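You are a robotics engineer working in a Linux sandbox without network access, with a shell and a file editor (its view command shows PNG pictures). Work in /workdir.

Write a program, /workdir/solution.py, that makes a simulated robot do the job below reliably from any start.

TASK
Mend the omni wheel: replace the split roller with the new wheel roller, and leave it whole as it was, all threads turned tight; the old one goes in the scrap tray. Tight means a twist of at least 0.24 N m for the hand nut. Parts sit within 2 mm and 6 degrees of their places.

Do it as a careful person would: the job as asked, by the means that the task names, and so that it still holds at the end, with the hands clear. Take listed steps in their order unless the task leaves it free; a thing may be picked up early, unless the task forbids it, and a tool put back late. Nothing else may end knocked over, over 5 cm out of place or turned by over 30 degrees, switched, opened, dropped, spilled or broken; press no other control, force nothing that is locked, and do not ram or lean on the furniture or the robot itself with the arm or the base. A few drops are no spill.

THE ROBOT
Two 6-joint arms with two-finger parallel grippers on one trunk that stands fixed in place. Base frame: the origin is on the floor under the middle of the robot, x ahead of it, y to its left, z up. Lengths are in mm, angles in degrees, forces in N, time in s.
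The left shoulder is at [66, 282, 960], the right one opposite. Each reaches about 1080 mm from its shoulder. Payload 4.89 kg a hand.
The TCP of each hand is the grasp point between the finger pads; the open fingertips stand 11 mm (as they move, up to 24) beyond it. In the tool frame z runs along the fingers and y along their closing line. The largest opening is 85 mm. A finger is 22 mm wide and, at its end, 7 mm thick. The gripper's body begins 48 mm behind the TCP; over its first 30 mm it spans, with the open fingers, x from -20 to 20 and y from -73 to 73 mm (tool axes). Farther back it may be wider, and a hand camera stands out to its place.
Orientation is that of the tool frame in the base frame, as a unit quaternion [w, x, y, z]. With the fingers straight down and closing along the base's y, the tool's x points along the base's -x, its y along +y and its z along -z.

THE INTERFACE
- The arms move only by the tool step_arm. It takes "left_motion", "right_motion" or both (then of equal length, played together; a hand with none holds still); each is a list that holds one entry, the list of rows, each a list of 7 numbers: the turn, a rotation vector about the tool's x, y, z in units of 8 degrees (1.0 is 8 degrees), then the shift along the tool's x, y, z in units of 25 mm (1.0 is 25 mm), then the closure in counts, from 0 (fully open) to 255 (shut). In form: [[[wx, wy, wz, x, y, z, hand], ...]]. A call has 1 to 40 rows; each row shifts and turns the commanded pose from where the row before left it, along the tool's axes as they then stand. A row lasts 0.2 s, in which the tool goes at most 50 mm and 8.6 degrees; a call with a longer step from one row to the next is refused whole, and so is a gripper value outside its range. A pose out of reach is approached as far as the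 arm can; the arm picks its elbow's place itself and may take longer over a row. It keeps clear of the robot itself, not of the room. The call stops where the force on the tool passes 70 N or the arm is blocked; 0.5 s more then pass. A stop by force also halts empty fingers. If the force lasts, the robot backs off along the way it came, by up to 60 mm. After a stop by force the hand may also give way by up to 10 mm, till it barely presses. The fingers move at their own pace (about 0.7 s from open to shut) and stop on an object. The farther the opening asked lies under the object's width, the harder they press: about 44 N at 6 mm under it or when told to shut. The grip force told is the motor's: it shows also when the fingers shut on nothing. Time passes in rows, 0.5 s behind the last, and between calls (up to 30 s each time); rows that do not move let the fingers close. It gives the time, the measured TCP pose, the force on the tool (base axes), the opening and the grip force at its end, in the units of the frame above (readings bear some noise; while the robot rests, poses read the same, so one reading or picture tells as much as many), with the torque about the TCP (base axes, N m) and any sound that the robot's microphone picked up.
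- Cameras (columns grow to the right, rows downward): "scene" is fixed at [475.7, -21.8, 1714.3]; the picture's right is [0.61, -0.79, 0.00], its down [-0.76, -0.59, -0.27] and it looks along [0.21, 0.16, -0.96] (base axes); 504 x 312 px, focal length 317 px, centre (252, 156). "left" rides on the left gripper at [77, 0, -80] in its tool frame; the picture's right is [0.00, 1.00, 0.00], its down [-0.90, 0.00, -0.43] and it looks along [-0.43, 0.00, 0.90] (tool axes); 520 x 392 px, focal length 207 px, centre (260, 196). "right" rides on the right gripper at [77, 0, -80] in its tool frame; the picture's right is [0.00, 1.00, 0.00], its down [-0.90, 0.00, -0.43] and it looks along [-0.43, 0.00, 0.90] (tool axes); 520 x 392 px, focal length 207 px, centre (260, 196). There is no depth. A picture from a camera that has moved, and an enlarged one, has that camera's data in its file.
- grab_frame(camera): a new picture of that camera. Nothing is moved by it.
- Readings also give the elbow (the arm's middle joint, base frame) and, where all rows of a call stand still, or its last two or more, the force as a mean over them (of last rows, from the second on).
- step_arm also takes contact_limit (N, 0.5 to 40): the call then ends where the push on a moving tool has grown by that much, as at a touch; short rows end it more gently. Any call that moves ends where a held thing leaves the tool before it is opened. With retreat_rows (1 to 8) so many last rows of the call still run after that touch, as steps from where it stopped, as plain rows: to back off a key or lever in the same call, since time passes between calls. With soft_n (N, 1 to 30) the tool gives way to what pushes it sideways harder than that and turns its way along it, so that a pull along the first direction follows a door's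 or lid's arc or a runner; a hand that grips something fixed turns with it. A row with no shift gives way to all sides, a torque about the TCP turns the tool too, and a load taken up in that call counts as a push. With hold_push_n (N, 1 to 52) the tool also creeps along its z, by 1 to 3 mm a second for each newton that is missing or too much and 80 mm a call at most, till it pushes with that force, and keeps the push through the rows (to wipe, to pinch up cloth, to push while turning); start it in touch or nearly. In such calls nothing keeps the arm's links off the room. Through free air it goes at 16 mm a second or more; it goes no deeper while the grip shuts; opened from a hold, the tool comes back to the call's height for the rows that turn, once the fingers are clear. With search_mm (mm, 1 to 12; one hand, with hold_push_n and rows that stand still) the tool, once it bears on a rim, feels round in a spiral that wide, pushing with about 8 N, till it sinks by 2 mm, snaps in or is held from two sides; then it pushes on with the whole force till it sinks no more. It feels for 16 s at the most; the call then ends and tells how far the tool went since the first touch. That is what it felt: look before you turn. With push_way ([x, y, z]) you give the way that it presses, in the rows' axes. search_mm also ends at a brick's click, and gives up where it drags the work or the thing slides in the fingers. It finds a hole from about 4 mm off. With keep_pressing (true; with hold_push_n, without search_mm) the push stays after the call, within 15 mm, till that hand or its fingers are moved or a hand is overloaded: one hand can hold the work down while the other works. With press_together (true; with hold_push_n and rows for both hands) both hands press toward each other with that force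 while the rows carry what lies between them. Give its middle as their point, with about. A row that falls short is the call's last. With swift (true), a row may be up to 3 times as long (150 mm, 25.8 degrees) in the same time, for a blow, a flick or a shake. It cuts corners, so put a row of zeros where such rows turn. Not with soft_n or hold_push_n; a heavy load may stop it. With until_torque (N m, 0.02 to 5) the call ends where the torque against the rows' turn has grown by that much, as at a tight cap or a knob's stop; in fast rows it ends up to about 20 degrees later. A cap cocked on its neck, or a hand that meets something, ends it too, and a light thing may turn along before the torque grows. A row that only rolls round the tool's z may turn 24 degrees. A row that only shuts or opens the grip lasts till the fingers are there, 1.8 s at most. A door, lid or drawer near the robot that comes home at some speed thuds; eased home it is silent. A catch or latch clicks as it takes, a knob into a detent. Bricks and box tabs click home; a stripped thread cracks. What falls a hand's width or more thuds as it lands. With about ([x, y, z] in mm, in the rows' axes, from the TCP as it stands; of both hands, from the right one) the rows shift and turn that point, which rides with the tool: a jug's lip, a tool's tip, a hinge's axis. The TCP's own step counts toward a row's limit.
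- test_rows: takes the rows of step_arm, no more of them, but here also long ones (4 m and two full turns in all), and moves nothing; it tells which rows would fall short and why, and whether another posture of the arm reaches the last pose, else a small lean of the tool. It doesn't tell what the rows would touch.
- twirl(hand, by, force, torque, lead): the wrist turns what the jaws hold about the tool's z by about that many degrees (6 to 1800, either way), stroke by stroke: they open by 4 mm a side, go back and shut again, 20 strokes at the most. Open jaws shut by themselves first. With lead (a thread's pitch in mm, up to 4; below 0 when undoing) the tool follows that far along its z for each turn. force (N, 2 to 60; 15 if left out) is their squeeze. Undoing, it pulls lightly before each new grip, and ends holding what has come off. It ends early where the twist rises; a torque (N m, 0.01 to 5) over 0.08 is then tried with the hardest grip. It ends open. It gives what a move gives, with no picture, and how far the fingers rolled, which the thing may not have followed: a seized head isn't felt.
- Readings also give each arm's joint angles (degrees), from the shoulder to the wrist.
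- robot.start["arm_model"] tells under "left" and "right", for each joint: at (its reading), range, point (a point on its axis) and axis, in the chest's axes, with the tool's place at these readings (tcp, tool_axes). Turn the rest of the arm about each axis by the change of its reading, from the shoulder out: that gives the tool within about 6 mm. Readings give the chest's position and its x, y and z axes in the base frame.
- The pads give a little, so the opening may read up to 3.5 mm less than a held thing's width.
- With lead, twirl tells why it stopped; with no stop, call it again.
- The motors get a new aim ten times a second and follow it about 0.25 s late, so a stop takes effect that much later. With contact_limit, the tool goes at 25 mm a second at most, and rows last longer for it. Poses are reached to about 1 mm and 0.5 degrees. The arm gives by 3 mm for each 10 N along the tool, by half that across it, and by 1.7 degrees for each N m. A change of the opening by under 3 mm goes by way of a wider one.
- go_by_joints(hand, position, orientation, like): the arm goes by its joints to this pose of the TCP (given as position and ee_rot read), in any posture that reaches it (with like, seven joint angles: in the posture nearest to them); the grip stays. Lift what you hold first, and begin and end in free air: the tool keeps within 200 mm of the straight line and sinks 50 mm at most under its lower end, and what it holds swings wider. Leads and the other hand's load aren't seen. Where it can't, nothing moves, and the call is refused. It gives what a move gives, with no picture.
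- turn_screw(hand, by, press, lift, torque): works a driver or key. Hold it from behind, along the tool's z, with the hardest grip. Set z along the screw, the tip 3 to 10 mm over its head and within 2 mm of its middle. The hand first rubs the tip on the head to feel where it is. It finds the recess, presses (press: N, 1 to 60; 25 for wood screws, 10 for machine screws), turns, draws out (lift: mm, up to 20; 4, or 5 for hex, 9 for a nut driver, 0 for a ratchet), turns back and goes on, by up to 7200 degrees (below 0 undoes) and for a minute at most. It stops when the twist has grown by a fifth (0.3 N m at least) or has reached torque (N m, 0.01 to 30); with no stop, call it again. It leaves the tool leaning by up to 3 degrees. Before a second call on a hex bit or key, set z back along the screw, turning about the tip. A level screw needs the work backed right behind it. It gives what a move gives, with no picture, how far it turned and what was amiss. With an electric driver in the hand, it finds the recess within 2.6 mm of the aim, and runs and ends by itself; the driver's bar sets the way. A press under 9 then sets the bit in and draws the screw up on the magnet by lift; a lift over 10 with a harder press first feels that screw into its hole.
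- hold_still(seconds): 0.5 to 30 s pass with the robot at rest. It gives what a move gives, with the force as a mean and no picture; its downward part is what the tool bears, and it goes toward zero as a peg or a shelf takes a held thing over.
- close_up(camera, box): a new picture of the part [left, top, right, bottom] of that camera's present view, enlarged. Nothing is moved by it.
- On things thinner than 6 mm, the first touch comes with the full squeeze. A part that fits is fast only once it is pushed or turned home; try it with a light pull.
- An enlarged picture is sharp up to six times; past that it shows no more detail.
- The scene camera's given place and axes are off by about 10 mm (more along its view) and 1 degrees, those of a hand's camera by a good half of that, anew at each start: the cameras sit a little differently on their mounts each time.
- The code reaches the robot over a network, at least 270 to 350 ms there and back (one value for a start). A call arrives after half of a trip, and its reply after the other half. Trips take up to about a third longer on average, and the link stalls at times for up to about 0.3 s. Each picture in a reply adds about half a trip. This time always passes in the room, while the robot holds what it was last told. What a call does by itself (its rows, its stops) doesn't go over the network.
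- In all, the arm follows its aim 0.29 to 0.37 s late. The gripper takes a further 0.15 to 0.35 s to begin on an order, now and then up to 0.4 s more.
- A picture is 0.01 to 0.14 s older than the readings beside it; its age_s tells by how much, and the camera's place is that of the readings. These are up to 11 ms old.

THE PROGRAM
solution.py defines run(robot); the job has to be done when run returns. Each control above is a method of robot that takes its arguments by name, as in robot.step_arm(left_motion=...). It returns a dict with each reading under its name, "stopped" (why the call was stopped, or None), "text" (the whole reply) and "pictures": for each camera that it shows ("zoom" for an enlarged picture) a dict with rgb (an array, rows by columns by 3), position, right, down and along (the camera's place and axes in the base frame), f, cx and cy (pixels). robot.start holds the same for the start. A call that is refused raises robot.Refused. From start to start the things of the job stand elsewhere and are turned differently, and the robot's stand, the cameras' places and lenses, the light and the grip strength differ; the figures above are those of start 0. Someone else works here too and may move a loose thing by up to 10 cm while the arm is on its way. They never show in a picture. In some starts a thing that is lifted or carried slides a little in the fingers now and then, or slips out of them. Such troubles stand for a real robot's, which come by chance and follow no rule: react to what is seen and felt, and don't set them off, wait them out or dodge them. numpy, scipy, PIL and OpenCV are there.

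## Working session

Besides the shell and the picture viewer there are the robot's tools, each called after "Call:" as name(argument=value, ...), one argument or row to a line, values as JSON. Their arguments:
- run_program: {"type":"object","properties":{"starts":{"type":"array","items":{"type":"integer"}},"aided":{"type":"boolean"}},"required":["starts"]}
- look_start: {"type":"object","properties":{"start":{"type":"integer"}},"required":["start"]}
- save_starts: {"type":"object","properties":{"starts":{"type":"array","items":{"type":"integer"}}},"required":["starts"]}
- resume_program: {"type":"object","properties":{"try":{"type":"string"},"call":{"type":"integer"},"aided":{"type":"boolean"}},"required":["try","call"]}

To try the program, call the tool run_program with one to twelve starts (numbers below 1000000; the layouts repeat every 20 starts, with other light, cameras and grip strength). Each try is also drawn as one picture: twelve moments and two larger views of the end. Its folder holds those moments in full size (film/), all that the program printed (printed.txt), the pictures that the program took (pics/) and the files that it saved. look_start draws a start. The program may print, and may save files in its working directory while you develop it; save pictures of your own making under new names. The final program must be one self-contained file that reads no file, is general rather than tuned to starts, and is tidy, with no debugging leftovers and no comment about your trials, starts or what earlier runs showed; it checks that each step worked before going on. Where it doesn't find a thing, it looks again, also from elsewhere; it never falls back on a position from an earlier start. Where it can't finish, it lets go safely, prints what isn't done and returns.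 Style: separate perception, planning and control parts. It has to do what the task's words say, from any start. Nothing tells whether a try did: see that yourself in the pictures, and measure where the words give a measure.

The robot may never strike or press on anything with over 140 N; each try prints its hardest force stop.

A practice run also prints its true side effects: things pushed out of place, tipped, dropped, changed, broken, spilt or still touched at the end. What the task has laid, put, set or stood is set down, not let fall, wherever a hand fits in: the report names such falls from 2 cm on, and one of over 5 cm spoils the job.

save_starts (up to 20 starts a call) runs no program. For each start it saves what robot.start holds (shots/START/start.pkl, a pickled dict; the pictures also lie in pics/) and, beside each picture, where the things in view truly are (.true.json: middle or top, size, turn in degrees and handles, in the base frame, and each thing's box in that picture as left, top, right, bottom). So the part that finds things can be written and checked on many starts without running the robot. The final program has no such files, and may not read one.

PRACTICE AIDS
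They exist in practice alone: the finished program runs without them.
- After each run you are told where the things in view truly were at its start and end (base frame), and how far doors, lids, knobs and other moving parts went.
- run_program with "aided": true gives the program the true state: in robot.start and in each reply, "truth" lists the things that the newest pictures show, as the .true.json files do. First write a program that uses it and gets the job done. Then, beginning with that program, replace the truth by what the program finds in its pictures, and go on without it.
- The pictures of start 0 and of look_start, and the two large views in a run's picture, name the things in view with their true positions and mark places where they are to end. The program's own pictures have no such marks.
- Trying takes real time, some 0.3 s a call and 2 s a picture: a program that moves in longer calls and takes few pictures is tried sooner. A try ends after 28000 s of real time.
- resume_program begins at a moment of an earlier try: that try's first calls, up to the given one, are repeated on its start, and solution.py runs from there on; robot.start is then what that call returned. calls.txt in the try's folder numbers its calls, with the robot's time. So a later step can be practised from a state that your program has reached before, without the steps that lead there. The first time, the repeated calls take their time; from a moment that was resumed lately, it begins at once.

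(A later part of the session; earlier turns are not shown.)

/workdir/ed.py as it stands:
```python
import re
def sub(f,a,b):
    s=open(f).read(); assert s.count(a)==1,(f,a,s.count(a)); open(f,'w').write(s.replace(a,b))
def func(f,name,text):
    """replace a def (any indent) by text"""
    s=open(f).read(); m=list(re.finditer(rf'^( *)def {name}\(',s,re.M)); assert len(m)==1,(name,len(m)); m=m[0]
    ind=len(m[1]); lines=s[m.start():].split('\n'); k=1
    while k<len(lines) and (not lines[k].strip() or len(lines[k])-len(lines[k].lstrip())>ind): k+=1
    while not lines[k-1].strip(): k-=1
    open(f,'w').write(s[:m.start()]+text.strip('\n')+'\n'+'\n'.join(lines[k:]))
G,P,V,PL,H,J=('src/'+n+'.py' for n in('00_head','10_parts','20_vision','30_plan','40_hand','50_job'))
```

```bash
cd /workdir && ls && cat src/50_job.py
```

```text
an1.py
b.sh
e1.py
e10.py
e11.py
e12.py
e13.py
e14.py
e15.py
e16.py
e2.py
e3.py
e4.py
e5.py
e6.py
e7.py
e8.py
e9.py
ed.py
ev.py
good_022
good_024
good_029
lf.py
lg.py
lib0.py
lint.py
main.py
mk.sh
mock.py
mont.py
pics
pk.py
rect.py
runs
shots
solution.py
src
src_031
src_033
src_036
start0
t10.py
t11.py
t12.py
t13.py
t14.py
t15.py
t16.py
t17.py
t18.py
t19.py
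t2.py
t20.py
t21.py
t22.py
t23.py
t24.py
t25.py
t26.py
t27.py
t28.py
t29.py
t3.py
t30.py
t31.py
t32.py
t33.py
t34.py
t35.py
t4.py
t5.py
t6.py
t7.py
t8.py
t9.py
t_cal.py
t_dim.py
t_dim2.py
t_lib.py
tools_list.py
v
vw.py
x_dbg.py
x_drop.py
x_drop2.py
x_drop3.py
x_drop4.py
x_drop5.py
x_full.py
x_main.py
x_slip.py
x_slip2.py
x_t.py
x_util.py
# =============================================================================
# The job
# =============================================================================

HOVER = 42.0             # the tool looks at a part from this far over its grasp
STROKE = 300.0           # the nut's turn with each grip
TIGHT = 0.38             # the twist aimed for, well over the 0.24 N m asked
TRIES = 5


class Job:
    """The steps of the repair, with what is known of the bench."""

    def __init__(self, robot):
        self.robot = robot
        self.hands = [Hand(robot, "left"), Hand(robot, "right")]
        self.eyes = {hand: Eye(hand) for hand in self.hands}
        self.hand, self.helper = self.hands
        self.hub = None          # its x axis passes through the split roller's bay
        self.first_yaw = None    # the hub's, as it was found
        self.where = {}          # each thing's pose as last known
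        self.held = None         # the pose of the worker's load in its tool frame
        self.clutter = []        # what has been seen or felt close to the part to be taken
        self.holding_down = False

    def steps(self):
        return [("find the wheel, the new roller and the tray", self.survey),
                *((f"take off the {part.name}", partial(self.lay_aside, part)) for part in STACK),
                ("put the split roller in the scrap tray", partial(self.shift, OLD_ROLLER, self.scrap)),
                ("fit the new roller", partial(self.shift, NEW_ROLLER, self.fit_roller)),
                ("put back the cover", partial(self.shift, COVER, self.fit_on_square)),
                ("put back the sprocket", partial(self.shift, SPROCKET, self.fit_on_square)),
                ("screw the hand nut tight", partial(self.shift, NUT, self.fit_nut)),
                ("push on the hub cap", partial(self.shift, CAP, self.fit_cap)),
                ("check the wheel and the tray", self.final_check)]

    @property
    def eye(self):
        return self.eyes[self.hand]

    @property
    def bench_z(self):
        return self.hub.p[2] - HUB_HEIGHT

    @property
    def wheel_foot(self):
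        return at_height(self.hub.p, self.bench_z)

    def seat(self, part):
        return self.hub @ part.seat

    def mounted(self, part):
        return flat_distance(self.where[part].p, self.seat(part).p) < 6 and self.where[part].tilt < ASLANT

    def things(self, but=None):
        """The middle and the radius of each thing known."""
        return [(self.hub.p, HUB.radius)] + [(pose.p, CRADLE_RADIUS if part is NEW_ROLLER else part.radius)
                                             for part, pose in self.where.items() if part is not but]

    def obstacles(self, part):
        """What the fingers keep off as they take a part that lies on the bench or on top of the wheel."""
        on_top = self.where[part].outer([0, 0, part.waist])[2] > self.hub.p[2]
        return self.clutter + ([(self.hub.p, SPROCKET.radius)] if on_top else self.things(but=part))

    def loose_grasp(self, part):
        return grasp_pose(self.hand, part, self.where[part], self.obstacles(part))

    # --- looking -------------------------------------------------------------

    def wheel_sightings(self):
        """Likely places of the wheel: from the first pictures, then from other viewpoints."""
        def scene(reply):
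            view = View(reply["pictures"]["scene"])
            return view.balance(view.bench_colour())

        def likely(views):
            found = sorted((spot_wheel(view, USUAL_BENCH_Z) for view in views), key=lambda item: -item[0])
            return [point for score, point in found if score > 0.55]

        yield from likely([scene(self.robot.start)])
        yield from likely([eye.look() for eye in self.eyes.values()])
        for hand, other in zip(self.hands, self.hands[::-1]):
            for x, y in ((500, 300), (700, 150), (500, 0)):
                other.move(parking_pose(other))
                hand.move(tool_at([x, y * hand.sign, HIGH_Z], 0))
                yield from likely([self.eyes[hand].look(), scene(self.robot.grab_frame(camera="scene"))])

    def find_wheel(self):
        for hand in self.hands:
            hand.move(hand.pose.no_lower_than(HIGH_Z))
        for point in self.wheel_sightings():
            self.hand, self.helper = self.hands if point[1] > -150 else self.hands[::-1]
            self.helper.move(parking_pose(self.helper))
            self.hand.move(viewpoint(self.hand, point, 150, 10, 0, 440))
            self.eye.look()
            pose, share = measure_wheel(self.eye.look(point, 135), point, (-40, -20, 0, 20, 40))
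            if share > 0.5:
                return pose
        raise Failure("the wheel is nowhere to be seen")

    def survey(self):
        """Find the wheel, learn the camera's mount from views all round it, find the split roller."""
        self.hub = self.find_wheel()
        for _ in range(2):
            views, poses = [], []
            for station in WHEEL_TOUR:
                self.hand.move(viewpoint(self.hand, self.hub.p + 25 * UP, *station))
                view = self.eye.look(self.hub.p, 100)
                pose, share = measure_wheel(view, self.hub.p, (-12, 0, 12))
                if share > 0.5:
                    views.append(view)
                    poses.append(pose)
            if len(views) < 5:
                continue
            _, self.hub, _ = calibrate([self.eye.correct(view) for view in views], poses)
            error, hub, share = calibrate([self.eye.correct(view) for view in views], poses, self.feel_height())
            greens = green_shares(views, hub)
            if share > 0.6 and np.min(greens) < 0.3 and np.sort(greens)[1] > 0.5:
                self.eye.mount_error = error
                self.hub = hub @ Pose.level([0, 0, 0], 45 * np.argmin(greens))
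                self.first_yaw = self.hub.yaw
                self.where = {part: self.seat(part) for part in (*STACK, OLD_ROLLER)}
                for part in (NEW_ROLLER, TRAY):
                    self.where[part] = self.search(part, self.hub.p)
                return
        raise Failure("the wheel and its split roller can't be made out")

    def feel_height(self):
        """The hub's height, by a touch of the fingertips on the cap."""
        self.hand.set_opening(4)
        touch = tool_at(self.hub.p + (CAP_TOP + fingertip(4)) * UP, self.hand.yaw)
        self.travel(touch.shifted(12 * UP))
        short = self.lower(touch, 3)
        if abs(short) > 6:
            raise Failure("the hub cap is not where it was seen")
        return self.hub.p[2] + short

    def overlook(self, point):
        """Two whole pictures from high over a point of the bench, taken from opposite sides."""
        swings = sorted((-90, 90), key=lambda swing: abs(
            self.hand.easy_yaw(point) + self.hand.sign * swing - self.hand.yaw))
        views = []
        for swing in swings:
            self.travel(viewpoint(self.hand, at_height(point, self.bench_z), swing, 10, 0, 470))
            views.append(self.eye.look())
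        return views

    def pick_out(self, views, part, point):
        """The part's rough pose on the bench round that point if the views show it, else None."""
        height = CRADLE_HEIGHT if part is NEW_ROLLER else part.underside
        near = Pose.level(at_height(point, self.bench_z + height), self.where.get(part, self.hub).yaw)
        alike = [other for other in self.where
                 if other is not part and other.colour in (part.colour, {"olive": "black"}.get(part.colour))]
        shunned = [(self.hub.p, HUB.radius + 8)] + [(self.where[other].p, other.radius) for other in alike]
        score, pose = match_part(views, part, near, 330, 2.5, shunned, "bench")
        return pose if score > (0.1 if part is NUT else 0.35) else None      # the nut's underside is brass

    def search(self, part, near):
        """Seek a thing on the bench, from over the place where it should be and then all round."""
        around = [self.hub.p + 160 * heading(angle) for angle in (180, 90, 270, 0)]
        for point in (near, self.hub.p, *around):
            pose = self.pick_out(self.overlook(point), part, point)
            if pose:
                return pose
        raise Failure(f"the {part.name} is nowhere to be seen")

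    def views_round(self, point, distance, radius):
        views = []
        for swing in (120, 0, -120):
            self.travel(viewpoint(self.hand, point, swing, 0, 0, distance))
            views.append(self.eye.look(point, radius))
        return views

    def find_again(self, part):
        """Seek a part that has fallen or been moved, and see how it lies and what is near it."""
        last = self.where[part]
        rough = (spot_at_wheel(self.views_round(self.hub.p + 15 * UP, 240, 125), part, self.hub, last.yaw)
                 or self.search(part, last.p))
        on_top = rough.p[2] > self.hub.p[2] - 1
        if part is OLD_ROLLER or (part is NEW_ROLLER and on_top):
            return rough
        views = self.views_round(rough.p + 10 * UP, 215, part.radius + 50)
        if part is NEW_ROLLER:
            return measure_stray_roller(views, rough, self.bench_z)
        floor_z = self.hub.p[2] + COVER_THICKNESS if on_top else self.bench_z
        if not on_top:
            self.clutter += spot_clutter(views, at_height(rough.p, floor_z), part.radius)
        return measure_fallen(views, part, rough, floor_z) or rough

    def locate(self, part):
        """Hover over a loose part and measure it, following it if it has been moved. Tells whether it
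        lies upright."""
        for _ in range(4):
            guess = self.where[part]
            if guess.tilt > ASLANT:
                break
            self.travel(self.loose_grasp(part).shifted(HOVER * UP))
            pose = measure_part(self.eye.look(guess.p, part.radius + 28), part, guess, 22)
            self.where[part] = pose or self.find_again(part)
            if pose and flat_distance(pose.p, guess.p) < 6 and abs(nearest(pose.yaw - guess.yaw, 0)) < 15:
                return True
        return False

    def measure_hub(self, view):
        rim = COVER if self.mounted(COVER) else HUB
        pose, share = fit_pose([view], rim, self.hub, reaches=(4.0, 2.0, 1.0, 0.5))
        if share > 0.35:
            self.hub = Pose.level(at_height(pose.p, self.hub.p[2]), pose.yaw)
        return share > 0.35

    def look_at_wheel(self, swings=(0, 90, -90)):
        """A view from over the wheel. It renews the hub's pose, unless the cover hangs high and hides it."""
        for swing in swings:
            self.travel(viewpoint(self.hand, self.hub.p + 25 * UP, swing, 0, 0, 185))
            view = self.eye.look(self.hub.p + 5 * UP, 88)
            if self.measure_hub(view) or measure_on_shaft(view, COVER, self.seat(COVER)):
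                return view
        raise Failure("the wheel is not on its stand as it was")

    def look_at_bay(self):
        swing = self.hand.sign * nearest(self.hub.yaw + 180 - self.hand.easy_yaw(self.hub.p), 0)
        return self.look_at_wheel((np.clip(swing, -150, 150), 0))

    def find_in_wheel(self, part):
        """The part's pose if it is on the shaft, or its seat if it is a roller in the bay; else None."""
        if part.shape is not BARREL:
            poses = (measure_on_shaft(self.look_at_wheel((swing, swing + 20)), part, self.seat(part))
                     for swing in (0, 90))
            return next(filter(None, poses), None)
        view, seat = self.look_at_bay(), self.seat(part)
        if part is NEW_ROLLER:
            return seat if measure_in_bay(view, seat) else None
        return seat if match_part([view], part, seat, 10, 1.0)[0] > 0.35 else None

    def free_spot(self, part):
        """A place for the part on the bench as it now is, with room left for those to follow."""
        views = self.overlook(self.hub.p)
        for thing in (NEW_ROLLER, TRAY):
            self.where[thing] = self.pick_out(views, thing, self.hub.p) or self.where[thing]
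        waiting = [part] + [other for other in STACK if other is not part and self.mounted(other)]
        return choose_spots(views, self.hand, self.wheel_foot, self.things(), waiting)[part]

    # --- taking --------------------------------------------------------------

    def travel(self, target):
        """Go up, across and down. A load is carried low unless it has to pass over the shaft."""
        hand, start = self.hand, self.hand.pose
        if flat_distance(start.p, target.p) < 8:
            return hand.move(target)
        low = hand.load and passing_distance(start.p, target.p, self.hub.p) > hand.load.radius + 40
        level = max(self.hub.p[2] + (60 if low else 108), start.p[2], target.p[2])
        hand.move(start.no_lower_than(level), target.no_lower_than(level), target)

    def shift(self, part, put):
        """Take a part and put it in its next place; after a mishap find it and begin again."""
        for _ in range(TRIES):
            try:
                self.take(part)
                put(part)
                return
            except Mishap as mishap:
                print(f"{mishap}; looking for it")
            self.empty_hands(part)
            if part is OLD_ROLLER and self.scrap_in_tray():
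                return
            self.where[part] = self.find_in_wheel(part) or self.find_again(part)
        raise Failure(f"the {part.name} keeps getting away")

    def empty_hands(self, part):
        """Let go after a mishap, and note over which place on the bench the part last was."""
        last = self.hand.pose @ self.held if self.held else self.where[part]
        self.held = None
        if self.hand.closure == SHUT:
            self.hand.set_opening(max(part.opening, self.hand.width + 10))
        self.hand.rest(2)
        self.let_wheel_go()
        self.where[part] = Pose.level(at_height(last.p, self.bench_z + part.underside), last.yaw)

    def roll_over(self, part, lane):
        """Pinch a part that lies awkwardly, and set it down in the lane, turned toward upright."""
        hand = self.hand
        opening, pick, place = plan_roll(hand, part, self.where[part], lane, self.obstacles(part))
        hand.set_opening(opening)
        self.close_on(part, pick, slack=np.inf)
< truncated lines 382-428 >
...the {part.name}")
        hand.settle(pose)
        hand.grip(part, slack)
        self.clutter = []

    def grasp(self, part, pose):
        self.close_on(part, pose)
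        self.held = self.hand.pose.inverse() @ self.where[part]

    def clearance(self, part):
        """How far over its seat a part is clear of the wheel."""
        return 28.0 if part.shape is BARREL else SHAFT_LENGTH + 7 - part.seat.p[2]

    def height_over(self, pose):
        return (self.hand.pose @ self.held).p[2] - pose.p[2]

    def lift_clear(self, part):
        """Draw a part up out of the wheel; if the wheel comes along, let both down again."""
        start = self.hand.pose
        for step in (3, 70, 70):
            missing = self.clearance(part) - self.height_over(self.seat(part))
            if missing > 0:
                self.hand.creep(min(missing, step), 6)
            if self.hand.force[2] < -2.6:
                self.lower(start, 3)
                self.let_go(part)
                raise Mishap(f"the {part.name} sticks to the wheel")

    def comes_away(self):
        """Pull too weakly to lift the wheel; tells whether the gripped part follows."""
        self.hand.press(1, 3)
        before = self.hand.pose.p[2]
        self.hand.creep(5, 2)
        return self.hand.pose.p[2] > before + 3.5 and self.hand.force[2] > -2.3

    def hold_wheel_down(self):
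        helper, pose = self.helper, hold_down_pose(self.helper, self.hub)
        back = -heading(helper.yaw_at(pose))
        self.travel(tool_at(at_height(self.hub.p, 1000), bearing(back)))
        helper.set_opening(HOLD_DOWN_WIDTH)
        self.holding_down = True
        helper.move(pose.shifted(170 * back + 230 * UP), pose.shifted(45 * back + 85 * UP),
                    pose.shifted(14 * UP))
        helper.settle(pose.shifted(8 * UP))
        helper.creep(-10, 4)
        helper.press(15, 5, keep_pressing=True)
        if helper.force[2] < 10 or abs(helper.pose.p[2] - pose.p[2]) > 4:
            raise Mishap("the helping hand is not on the cover")
        return bearing(back)

    def let_wheel_go(self):
        if self.holding_down:
            pose = hold_down_pose(self.helper, self.hub)
            back = -heading(self.helper.yaw_at(pose))
            self.hand.move(self.hand.pose.no_lower_than(self.hub.p[2] + 125))
            self.helper.release(HOLD_DOWN_WIDTH + 12)
            self.helper.move(pose.shifted(16 * UP), pose.shifted(90 * back + 45 * UP),
                             pose.shifted(200 * back + 250 * UP), parking_pose(self.helper))
            self.holding_down = False

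    def pull_cap(self):
        self.grasp(CAP, tool_at(self.where[CAP].p + CAP.grip * UP, self.hold_wheel_down()))
        for newtons in (14, 16, 17):
            self.hand.press(newtons, 6, way=UP)
            if self.height_over(self.seat(CAP)) > 9:
                return self.let_wheel_go()
        raise Failure("the hub cap won't come off")

    def regrip_nut(self, end):
        """Take the nut anew with the wrist at one end (1 or -1) of its range."""
        hand, nut = self.hand, self.where[NUT]
        yaw = nearest(nut.yaw + NUT.period / 2, hand.easy_yaw(nut.p) + end * STROKE / 2, NUT.period)
        if hand.load:
            hand.release(NUT.opening)
        hand.roll(yaw - hand.yaw, 23)
        hand.settle(tool_at(nut.p + NUT.grip * UP, yaw))
        hand.grip(NUT)
        self.held = hand.pose.inverse() @ Pose.level(nut.p, hand.yaw - NUT.period / 2)

    def turn_nut(self, degrees, rate, **options):
        """Turn it and follow it along the thread; gives how far it rose."""
        before = self.hand.pose.p[2]
        self.hand.roll(degrees, rate, **options)
        rose = self.hand.pose.p[2] - before
        height = np.clip(self.where[NUT].p[2] + rose - self.seat(NUT).p[2], 0, THREAD_LENGTH + 2)
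        self.where[NUT] = Pose.level(self.seat(NUT).p + height * UP, self.hand.yaw - NUT.period / 2)
        return rose

    def unscrew_nut(self):
        over = grasp_pose(self.hand, NUT, self.where[NUT])
        self.travel(over.shifted(HOVER * UP))
        self.hand.feel_to(over)
        for _ in range(14):
            self.regrip_nut(-1)
            rose = self.turn_nut(STROKE, 22, hold_push_n=2)
            if (rose < 0.7 or self.height_over(self.seat(NUT)) > THREAD_LENGTH) and self.comes_away():
                return
        raise Failure("the hand nut won't come off")

    # --- putting -------------------------------------------------------------

    def bring(self, part, target, clear):
        """Carry the part to clear over the target, see how it sits in the fingers, and give the
        tool pose that puts it there."""
        hand = self.hand
        for _ in range(3):
            self.travel((target @ self.held.inverse()).shifted(clear * UP))
            expected = hand.pose @ self.held
            seen = measure_held(self.eye.look(expected.p + part.waist * UP, part.radius + 14), part, expected)
            self.held = hand.pose.inverse() @ seen
            if np.linalg.norm(seen.p - expected.p) < 2.5 and (expected.inverse() @ seen).tilt < 3:
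                break
        return target @ self.held.inverse()

    def lower(self, goal, newtons):
        """Let the load down to the goal until it bears; gives how far short of it that was."""
        for _ in range(3):
            self.hand.creep(min(goal.p[2] - self.hand.pose.p[2], 0) - 2, newtons, goal)
            if self.hand.force[2] > 0.4 * newtons or self.hand.pose.p[2] < goal.p[2] - 8:
                break
        return self.hand.pose.p[2] - goal.p[2]

    def let_go(self, part):
        pose = self.hand.pose @ self.held
        self.hand.release(part.opening)
        self.where[part], self.held = Pose.level(pose.p, pose.yaw), None

    def carried_pose(self, point):
        """The level pose that the load has at this point when the wrist is at ease."""
        return Pose.level(point, (tool_at(point, self.hand.easy_yaw(point)) @ self.held).yaw)

    def lay_aside(self, part):
        self.shift(part, partial(self.set_down, self.free_spot(part)))

    def set_down(self, spot, part):
        for _ in range(TRIES):
            target = self.carried_pose(spot + part.underside * UP)
            if self.lower(self.bring(part, target, 22), 4) < 5:
                self.let_go(part)
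                self.where[part] = Pose.level(at_height(self.where[part].p, target.p[2]), self.where[part].yaw)
                if self.locate(part):
                    return
                raise Mishap(f"the {part.name} has fallen over")
            self.hand.creep(25, 6)
            spot = self.free_spot(part)
        raise Failure(f"there is no free place for the {part.name}")

    def tray_view(self):
        """A view of the tray, which also renews its pose."""
        for _ in range(4):
            tray = self.where[TRAY]
            self.travel(viewpoint(self.hand, tray.p + 15 * UP, 0, -15, 0, 200))
            view = self.eye.look(tray.p, 130)
            score, pose = match_part([view], TRAY, tray, 60, 2.0)
            self.where[TRAY] = pose if score > 0.5 else self.search(TRAY, tray.p)
            if score > 0.5 and flat_distance(pose.p, tray.p) < 25:
                return view
        raise Failure("the scrap tray can't be made out")

    def scrap_in_tray(self):
        view = self.tray_view()
        floor = self.where[TRAY].shifted((TRAY_FLOOR + OLD_ROLLER.underside) * UP)
        return match_part([view], OLD_ROLLER, floor, 45, 1.0)[0] > 0.25

    def scrap(self, part):
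        for _ in range(TRIES):
            self.tray_view()
            tray = self.where[TRAY]
            point = tray.p + (TRAY_FLOOR + part.underside) * UP
            yaw = nearest(tray.yaw + 90, self.carried_pose(point).yaw, 180)
            if self.lower(self.bring(part, Pose.level(point, yaw), 30), 4) < 8:
                self.let_go(part)
                if self.scrap_in_tray():
                    return
                raise Mishap("the split roller is not in the tray")
            self.hand.creep(20, 6)
        raise Failure("something is in the way in the scrap tray")

    def straighten(self, roller):
        """A roller that sits askew in the fingers is laid on the bench, where it lies level, and taken anew."""
        target = self.carried_pose(self.free_spot(roller) + roller.underside * UP)
        self.travel((target @ self.held.inverse()).shifted(25 * UP))
        self.lower(target @ self.held.inverse(), 3)
        self.let_go(roller)
        self.where[roller] = target
        self.pick_up(roller)

    def fit_roller(self, part):
        """Lower it between the forks, giving way as its pins find the notches. Where its barrel
        meets a fork, try a little further along."""
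        def seat(offset):
            yaw = nearest(self.seat(part).yaw, self.carried_pose(self.seat(part).p).yaw, 180)
            return Pose.level(self.seat(part).outer([offset, 0, 0]), yaw)

        had_fallen = flat_distance(self.where[part].p, self.hub.p) < HUB.radius
        for attempt, offset in enumerate((0, 1, -1, 2, -2, 0, 1, -1, 3, -3)):
            if attempt == 5 or (attempt == 0 and had_fallen):
                self.straighten(part)
            self.bring(part, seat(offset), self.clearance(part))
            self.measure_hub(self.eye.look(self.hub.outer([25, 0, 0]), 75))
            self.lower(seat(offset) @ self.held.inverse(), 2.5)
            for _ in range(3):
                if 1.5 < self.height_over(seat(offset)) < 8:
                    self.hand.press(3.5, 4)
            if self.height_over(seat(offset)) < 7:
                return self.confirm(part)
            self.lift_clear(part)
        raise Failure("the new roller won't go into its forks")

    def slide_on(self, part, seat, allowed):
        """Lower a part over the shaft; tells whether it sank to within allowed of its seat."""
        goal = self.bring(part, seat, self.clearance(part))
        if self.lower(goal, 6) > allowed:
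            self.hand.rest(10, hold_push_n=8, search_mm=3)
        if self.height_over(seat) > allowed:
            self.lift_clear(part)
            return False
        return True

    def fit_on_square(self, part):
        """The cover or the sprocket. It goes back turned as it was; failing that, a step further."""
        for steps in (0, 1, -1, 2, 0):
            yaw = nearest(self.hub.yaw + steps * part.period, self.carried_pose(self.hub.p).yaw, 90)
            if self.slide_on(part, Pose.level(self.seat(part).p, yaw), 2.5):
                return self.confirm(part)
        raise Failure(f"the {part.name} won't go on the shaft")

    def fit_nut(self, part):
        if not any(self.slide_on(part, self.carried_pose(self.seat(part).p), THREAD_LENGTH + 3)
                   for _ in range(TRIES)):
            raise Failure("the hand nut won't go on the shaft")
        nut = self.hand.pose @ self.held
        self.where[NUT] = Pose.level(at_height(self.hub.p, nut.p[2]), nut.yaw)
        for _ in range(14):
            self.regrip_nut(1)
            self.turn_nut(-STROKE, 12, hold_push_n=4, until_torque=0.15)
            if self.hand.stopped and self.tighten():
                self.turn_wheel_back()
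                return self.confirm(part)
        self.let_go(part)
        raise Mishap("the hand nut doesn't take the thread")

    def tighten(self):
        """Turn on in small steps; tells whether the nut is tight, not just turning stiffly."""
        hand, tight_readings = self.hand, 0
        for step in range(25):
            if hand.yaw < hand.easy_yaw(hand.pose.p) - 168 or (step > 8 and hand.twist < 0.1):
                return False
            self.turn_nut(-2.5, 1.5)
            if hand.twist > 0.25 and self.where[NUT].p[2] > self.seat(NUT).p[2] + 4.5:
                self.let_go(NUT)
                raise Mishap("the hand nut jams on the thread")
            tight_readings += hand.twist > TIGHT
            if tight_readings == 2:
                return True
        return False

    def turn_wheel_back(self):
        """Tightening takes the wheel round within its play on the stand; undo that by the held nut."""
        for _ in range(3):
            seen = self.measure_hub(self.eye.look(self.hub.p + 5 * UP, 88))
            off = nearest(self.first_yaw - self.hub.yaw, 0)
            if not seen or not 0.4 < off < 5:
                return
            self.turn_nut(off, 0.7, hold_push_n=1)

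    def fit_cap(self, part):
        seat = self.seat(part)
        for _ in range(TRIES):
            self.lower(self.bring(part, self.carried_pose(seat.p), self.clearance(part)), 4)
            for newtons in (20, 28):
                self.hand.press(newtons, 8)
                if self.hand.heard_snap:
                    break
            if self.hand.heard_snap or (self.height_over(seat) < 2 and not self.comes_away()):
                return self.confirm(part)
            self.lift_clear(part)
        raise Failure("the hub cap won't snap on")

    def confirm(self, part):
        """Let go of a part just fitted and see that it sits in its place."""
        self.let_go(part)
        pose = (measure_in_bay(self.look_at_bay(), self.seat(part)) if part is NEW_ROLLER
                else self.find_in_wheel(part))
        if pose is None or pose.tilt > ASLANT or np.linalg.norm(pose.p - self.seat(part).p) > 3:
            raise Mishap(f"the {part.name} doesn't sit right")
        self.where[part] = pose

    def final_check(self):
        views = [self.look_at_wheel((swing, swing + 20)) for swing in (0, 90, -90)]
        if np.min(green_shares(views, self.hub)) < 0.4:
            raise Failure("a roller is missing from the wheel")
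        if not self.scrap_in_tray():
            self.shift(OLD_ROLLER, self.scrap)

    def withdraw(self):
        """Put down whatever is still held, and take both hands away."""
        def put_aside():
            part = self.hand.load
            if part and self.held and self.height_over(self.seat(part)) > self.clearance(part) - 3:
                self.set_down(self.free_spot(part), part)

        def let_down():
            if self.hand.load:
                self.lower(tool_at(at_height(self.hand.pose.p, self.bench_z + 20), self.hand.yaw), 4)
                self.hand.release(self.hand.load.opening)

        def rise():
            self.hand.move(self.hand.pose.no_lower_than(HIGH_Z), parking_pose(self.hand))

        for action in (put_aside, let_down, self.let_wheel_go, rise):
            try:
                action()
            except (Failure, Mishap, self.robot.Refused) as trouble:
                print(f"while withdrawing: {trouble}")


def run(robot):
    job = Job(robot)
    to_do = job.steps()
    try:
        while to_do:
            to_do[0][1]()
            print(f"done: {to_do.pop(0)[0]}")
    except (Failure, Mishap, robot.Refused) as trouble:
        print(f"stopped because {trouble}")
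        print("not done: " + "; ".join(name for name, _ in to_do))
    job.withdraw()
```

```bash
cd /workdir && cat t34.py t35.py && cat e16.py | head -150
```

```text
from t_lib import *
import collections
# measure_on_shaft regression + roller bay checks
cnt=collections.Counter()
for d in sorted(glob.glob('runs/03[1-6]_start*')+glob.glob('runs/022_start6*')):
    run=d[5:]
    for l in open(d+'/log.txt'):
        m=re.search(r'< measure_on_shaft view(\d+) (cover|sprocket) <\[(.*?)\] y(\S+) t\S+> => (None|<\[(.*?)\])',l)
        if m and m[5]=='None':
            v=V(run,m[1]); part=PARTS[m[2]]; seat=Pose.level(np.array(m[3].split(),float),float(m[4]))
            r=measure_on_shaft(v,part,seat); cnt[m[2],r is None]+=1
            if r is not None: print(run,m[1],m[2],r.p,[ (t['centre'],t['tilt']) for t in v.truth if t['name'] in('wheel cover','drive sprocket')])
print(cnt)
for d in sorted(glob.glob('runs/03[456]_start*')):
    run=d[5:]
    for l in open(d+'/log.txt'):
        m=re.search(r'< match_part \(view(\d+)\) new roller <\[(.*?)\] y(\S+) t\S+> 10 1.00 => \((\S+),',l)
        if m:
            v=V(run,m[1]); seat=Pose.level(np.array(m[2].split(),float),float(m[3]))
            t=min((t for t in v.truth if t['name']=='wheel roller'),key=lambda t:np.linalg.norm(t['centre']-seat.p))
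            off=np.linalg.norm(t['centre']-seat.p)
            if off<25 and (off>1.8 or float(m[4])<0.6):
                r=measure_in_bay([v],seat)
                print(run,m[1],'score',m[4],'true',(t['centre']-seat.p).round(0),t['tilt'],'fit',r and ((r.p-seat.p).round(1),round(r.tilt)))
from t_lib import *
rows=[]
for d in sorted(glob.glob('runs/02[0-2]_start*')+glob.glob('runs/03[3-6]_start*')):
    run=d[5:]; seen=set()
    for l in open(d+'/log.txt'):
        m=re.search(r'< match_part \(view(\d+)\) new roller <\[(.*?)\] y(\S+) t\S+> 10 1.00 => \((\S+),',l)
        if m and m[1] not in seen:
            seen.add(m[1])
            try: v=V(run,m[1])
            except Exception: continue
            seat=Pose.level(np.array(m[2].split(),float),float(m[3]))
            if not v.truth: continue
            t=min((t for t in v.truth if t['name']=='wheel roller'),key=lambda t:np.linalg.norm(t['centre']-seat.p))
            off=np.linalg.norm(t['centre']-seat.p)
            r=measure_in_bay(v,seat)
            if off<1.9:
                if r is None: print('NONE',run,m[1]); continue
                rows.append([*seat.inner(r.p),r.tilt,np.linalg.norm(r.p-seat.p)])
            elif off>25 and r is not None: print('FALSE',run,m[1])
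rows=np.array(rows); print(len(rows),'x y z tilt dist\n',rows.min(0),'\n',rows.mean(0),'\n',rows.max(0),'\n',rows.std(0))
from ed import *
func(V, 'measure_in_bay', '''def measure_in_bay(view, seat):
    """The pose of the new roller in its bay, where it may lie with one end up on a fork; or None."""
    guesses = [seat.nudged([0, 0, abs(pitch) / 3, 0, pitch, 0]) for pitch in (0, 10, -10, 20, -20)]
    pose, share = best_fit([view], NEW_ROLLER, guesses, NO_ROLL)
    return pose if share > 0.4 and match_part([view], NEW_ROLLER, seat, 10, 1.0)[0] > 0.35 else None
''')
func(J, 'look_at_bay', '''    def look_at_bay(self):
        swing = self.hand.sign * nearest(self.hub.yaw + 180 - self.hand.easy_yaw(self.hub.p), 0)
        return self.look_at_wheel((np.clip(swing, -150, 150), 0))
''')
func(J, 'find_in_wheel', '''    def find_in_wheel(self, part):
        """The part's pose if it is on the shaft, or its seat if it is a roller in the bay; else None."""
        if part.shape is not BARREL:
            poses = (measure_on_shaft(self.look_at_wheel((swing, swing + 20)), part, self.seat(part))
                     for swing in (0, 90))
            return next(filter(None, poses), None)
        view, seat = self.look_at_bay(), self.seat(part)
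        if part is NEW_ROLLER:
            return seat if measure_in_bay(view, seat) else None
        return seat if match_part([view], part, seat, 10, 1.0)[0] > 0.35 else None
''')
func(J, 'confirm', '''    def confirm(self, part):
        """Let go of a part just fitted and see that it sits in its place."""
        self.let_go(part)
        pose = (measure_in_bay(self.look_at_bay(), self.seat(part)) if part is NEW_ROLLER
                else self.find_in_wheel(part))
        if pose is None or pose.tilt > ASLANT or np.linalg.norm(pose.p - self.seat(part).p) > 3:
            raise Mishap(f"the {part.name} doesn't sit right")
        self.where[part] = pose
''')
```

```bash
cd /workdir && cat src/00_head.py src/10_parts.py
```

```text
"""Replace the split roller of an omni wheel.

One hand (the worker) strips the wheel, swaps the roller and builds the wheel up
again; the other (the helper) holds the wheel down while the cap is pulled off.
Lengths are in mm, angles in degrees, forces in N, torques in N m.
"""
from dataclasses import dataclass, replace
from functools import partial

import cv2
import numpy as np
from scipy import ndimage
from scipy.optimize import least_squares
from scipy.spatial.transform import Rotation

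UP = np.array([0.0, 0.0, 1.0])
SHUT = 255.0
MOST_ROWS = 40


class Failure(Exception):
    """A step could not be done."""


class Mishap(Exception):
    """A part slipped or did not get to its place; it has to be found and taken again."""


# =============================================================================
# Geometry
# =============================================================================

def turn(axis, degrees):
    return Rotation.from_euler(axis, degrees, degrees=True).as_matrix()


def heading(degrees):
    return turn("z", degrees)[:, 0]


def bearing(vector):
    return float(np.degrees(np.arctan2(vector[1], vector[0])))


def nearest(angle, to, period=360.0):
    """The angle, shifted by whole periods to lie as near as it can to another."""
    return to + (angle - to + period / 2) % period - period / 2


def flat_distance(a, b):
    return float(np.hypot(a[0] - b[0], a[1] - b[1]))


def passing_distance(start, end, point):
    """How near the straight way from start to end comes to a point, seen from above."""
    way = at_height(end - start, 0)
    return flat_distance(start + way * np.clip((point - start) @ way / (way @ way + 1e-9), 0, 1), point)


def at_height(point, z):
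    return np.array([point[0], point[1], z], float)


@dataclass(frozen=True)
class Pose:
    """A frame in the base frame: its origin p and its axes, the columns of R."""
    p: np.ndarray
    R: np.ndarray

    @staticmethod
    def level(p, yaw=0.0):
        return Pose(np.array(p, float), turn("z", yaw))

    @property
    def yaw(self):
        return bearing(self.R[:, 0])

    @property
    def tilt(self):
        return float(np.degrees(np.arccos(np.clip(self.R[2, 2], -1, 1))))

    def __matmul__(self, other):
        return Pose(self.outer(other.p), self.R @ other.R)

    def inverse(self):
        return Pose(-self.p @ self.R, self.R.T)

    def outer(self, points):
        return np.asarray(points) @ self.R.T + self.p

    def inner(self, points):
        return (np.asarray(points) - self.p) @ self.R

    def shifted(self, offset):
        return Pose(self.p + offset, self.R)

    def no_lower_than(self, z):
        return Pose(at_height(self.p, max(self.p[2], z)), self.R)

    def nudged(self, step):
        """Shifted by step[:3] and turned by the rotation vector step[3:], in its own axes."""
        return self @ Pose(np.array(step[:3], float),
                           Rotation.from_rotvec(step[3:], degrees=True).as_matrix())


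def fingertip(width):
    """How far the fingertips stand beyond the TCP at this opening."""
    return float(np.interp(width, [0, 28, 36, 45, 57, 70, 85], [24, 24, 23.2, 21.9, 19.5, 16, 11]))


def tool_at(point, yaw, pitch=0.0):
    """The tool pointing down; its camera is behind it as it heads along yaw."""
    return Pose(np.array(point, float), turn("z", yaw) @ np.diag([-1.0, 1.0, -1.0]) @ turn("y", pitch))


def closure_for(width):
    return float(np.clip(3 * (85.2 - width), 0, SHUT))


# =============================================================================
# The parts
# =============================================================================

class Shape:
    """A body lofted through closed rings of points."""

    def __init__(self, rings, top_rim_only=False):
        self.rings = np.array(rings, float)
        self.top_rim_only = top_rim_only
        self.along = np.roll(self.rings, -1, axis=1) - self.rings
        self.middles = self.rings + self.along / 2
        self.across = np.diff(self.rings, axis=0)
        axis = self.rings[-1].mean(0) - self.rings[0].mean(0)
        end = np.broadcast_to(axis, self.rings[:1].shape)
        walls = np.cross(self.along[:-1], np.diff(self.middles, axis=0))
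        normals = np.concatenate([-end, walls, end])
        self.normals = normals / np.linalg.norm(normals, axis=-1, keepdims=True)

    def outline(self, eye):
        """Points, directions and outward normals of the edges that bound it, seen from eye."""
        sight = eye - self.middles
        below = np.sum(self.normals[:-1] * sight, -1) > 0
        above = np.sum(self.normals[1:] * sight, -1) > 0
        rim = below != above
        if self.top_rim_only:
            facing = np.sum(self.normals[-2] * sight[-1], -1) / np.linalg.norm(sight[-1], axis=-1)
            rim[:-1] = False
            rim[-1] |= facing > 0.2
            return self.middles[rim], self.along[rim], self.normals[:-1][rim]
        walls, before = self.normals[1:-1], np.roll(self.normals[1:-1], 1, axis=1)
        points = self.rings[:-1] + self.across / 2
        side = ((np.sum(walls * (eye - points), -1) > 0)
                != (np.sum(before * (eye - points), -1) > 0))
        return (np.concatenate([self.middles[rim], points[side]]),
                np.concatenate([self.along[rim], self.across[side]]),
                np.concatenate([(self.normals[:-1] + self.normals[1:])[rim], (walls + before)[side]]))


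def ring(radius, z, count=72):
    """A level ring; radius is a number or a function of the angle."""
    angles = np.arange(count) * 360.0 / count
    r = radius(angles) if callable(radius) else radius
    return np.stack([r * np.cos(np.radians(angles)), r * np.sin(np.radians(angles)),
                     np.full(count, float(z))], -1)


def spoked_ring(z):
    """The outline that hub and cover share; the x axis passes through a roller's bay."""
    corners = np.array([(68.3, -17.75), (52.3, -17.75), (37.0, -11.45), (37.0, 11.45), (52.3, 17.75),
                        (68.3, 17.75), *(70.65 * heading(a)[:2] for a in (18.5, 22.5, 26.5)),
                        (turn("z", 45) @ [68.3, -17.75, 0])[:2]])
    bay = np.concatenate([np.linspace(a, b, int(np.linalg.norm(b - a) / 2) + 1, endpoint=False)
                          for a, b in zip(corners, corners[1:])])
    bay = np.column_stack([bay, np.full(len(bay), float(z))])
    return np.concatenate([bay @ turn("z", 45 * k).T for k in range(8)])


def nut_ring(z, inset=0.0):
    return ring(lambda a: 17.2 + 0.65 * np.cos(np.radians(12 * a)) - inset, z, 144)


def sprocket_ring(z):
    return ring(lambda a: np.interp(abs(nearest(a, 0, 22.5)), [0, 2.8, 5.6, 8.4, 11.25],
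                                    [28.0, 25.3, 23.7, 23.2, 22.85]), z, 128)


def oblong(length, width):
    return np.array([[1, 1, 0], [-1, 1, 0], [-1, -1, 0], [1, -1, 0]]) * [length / 2, width / 2, 0]


@dataclass(frozen=True, eq=False)
class Part:
    """What is known of a thing. Its origin is the middle of its underside, or a roller's middle."""
    name: str
    colour: str
    footprint: np.ndarray        # its outline from above ...
    waist: float                 # ... at this height over the origin
    period: float                # it looks the same when turned by this much
    shape: Shape = None
    width: float = 0.0           # between the fingers
    opening: float = 0.0         # of the fingers as they come down round it
    grip: float = 0.0            # the TCP's height over the origin
    seat: Pose = None            # its place in the hub's frame
    underside: float = 0.0       # how far it reaches below the origin

    @property
    def radius(self):
        return float(np.linalg.norm(self.footprint[:, :2], axis=1).max())

    def tipped(self, pose, lean):
        """The pose, turned by a rotation vector about the middle of the part's waist."""
        return pose.nudged([0, 0, self.waist, *lean]).nudged([0, 0, -self.waist, 0, 0, 0])


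BARREL = Shape([ring(10.9 - 1.9 * t * t, 16.2 * t, 48)[:, [2, 0, 1]] for t in np.linspace(-1, 1, 25)])

CAP = Part("hub cap", "red", ring(11, 0), 7, 360,
           Shape([ring(10.9, z) for z in np.linspace(1, 11, 10)] + [ring(9.95, 13.7)]),
           width=22, opening=36, grip=26.5, seat=Pose.level([0, 0, 49.5]))
NUT = Part("hand nut", "yellow", nut_ring(0), 9, 30,
           Shape([nut_ring(3.4, 1.1), nut_ring(4.5), nut_ring(8.7), nut_ring(12.9), nut_ring(14, 1.1)]),
           width=35.3, opening=48, grip=26.5, seat=Pose.level([0, 0, 34]))
SPROCKET = Part("sprocket", "black", sprocket_ring(0), 2, 22.5,
                Shape([sprocket_ring(1), sprocket_ring(3)]),
                width=30, opening=42, grip=30, seat=Pose.level([0, 0, 18]))
COVER = Part("cover", "grey", spoked_ring(0), 5, 45,
             Shape([spoked_ring(0), spoked_ring(7)], top_rim_only=True),
             width=40, opening=52, grip=32.5, seat=Pose.level([0, 0, 0]))
NEW_ROLLER = Part("new roller", "green", oblong(33, 20), 0, 180, BARREL,
                  width=21.5, opening=29, grip=21.5, seat=Pose.level([62, 0, -3], 90), underside=11)
OLD_ROLLER = replace(NEW_ROLLER, name="split roller", colour="olive")
HUB = Part("hub", "grey", spoked_ring(0), 0, 45,
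           Shape([spoked_ring(-8), spoked_ring(0)], top_rim_only=True))
TRAY = Part("scrap tray", "red", oblong(110, 90), 24, 180)

HUB_HEIGHT = 27.0        # of the hub's top face, the origin of its frame, over the bench
SHAFT_LENGTH = 58.0      # over that face
CRADLE_HEIGHT = 17.0     # of the new roller's middle over the bench
CRADLE_RADIUS = 33.0
TRAY_FLOOR = 4.0
COVER_THICKNESS = 7.0
CAP_TOP = 64.2
THREAD_LENGTH = 10.5


def bay_middle(hub, bay):
    return hub.outer(turn("z", 45 * bay) @ NEW_ROLLER.seat.p)
```

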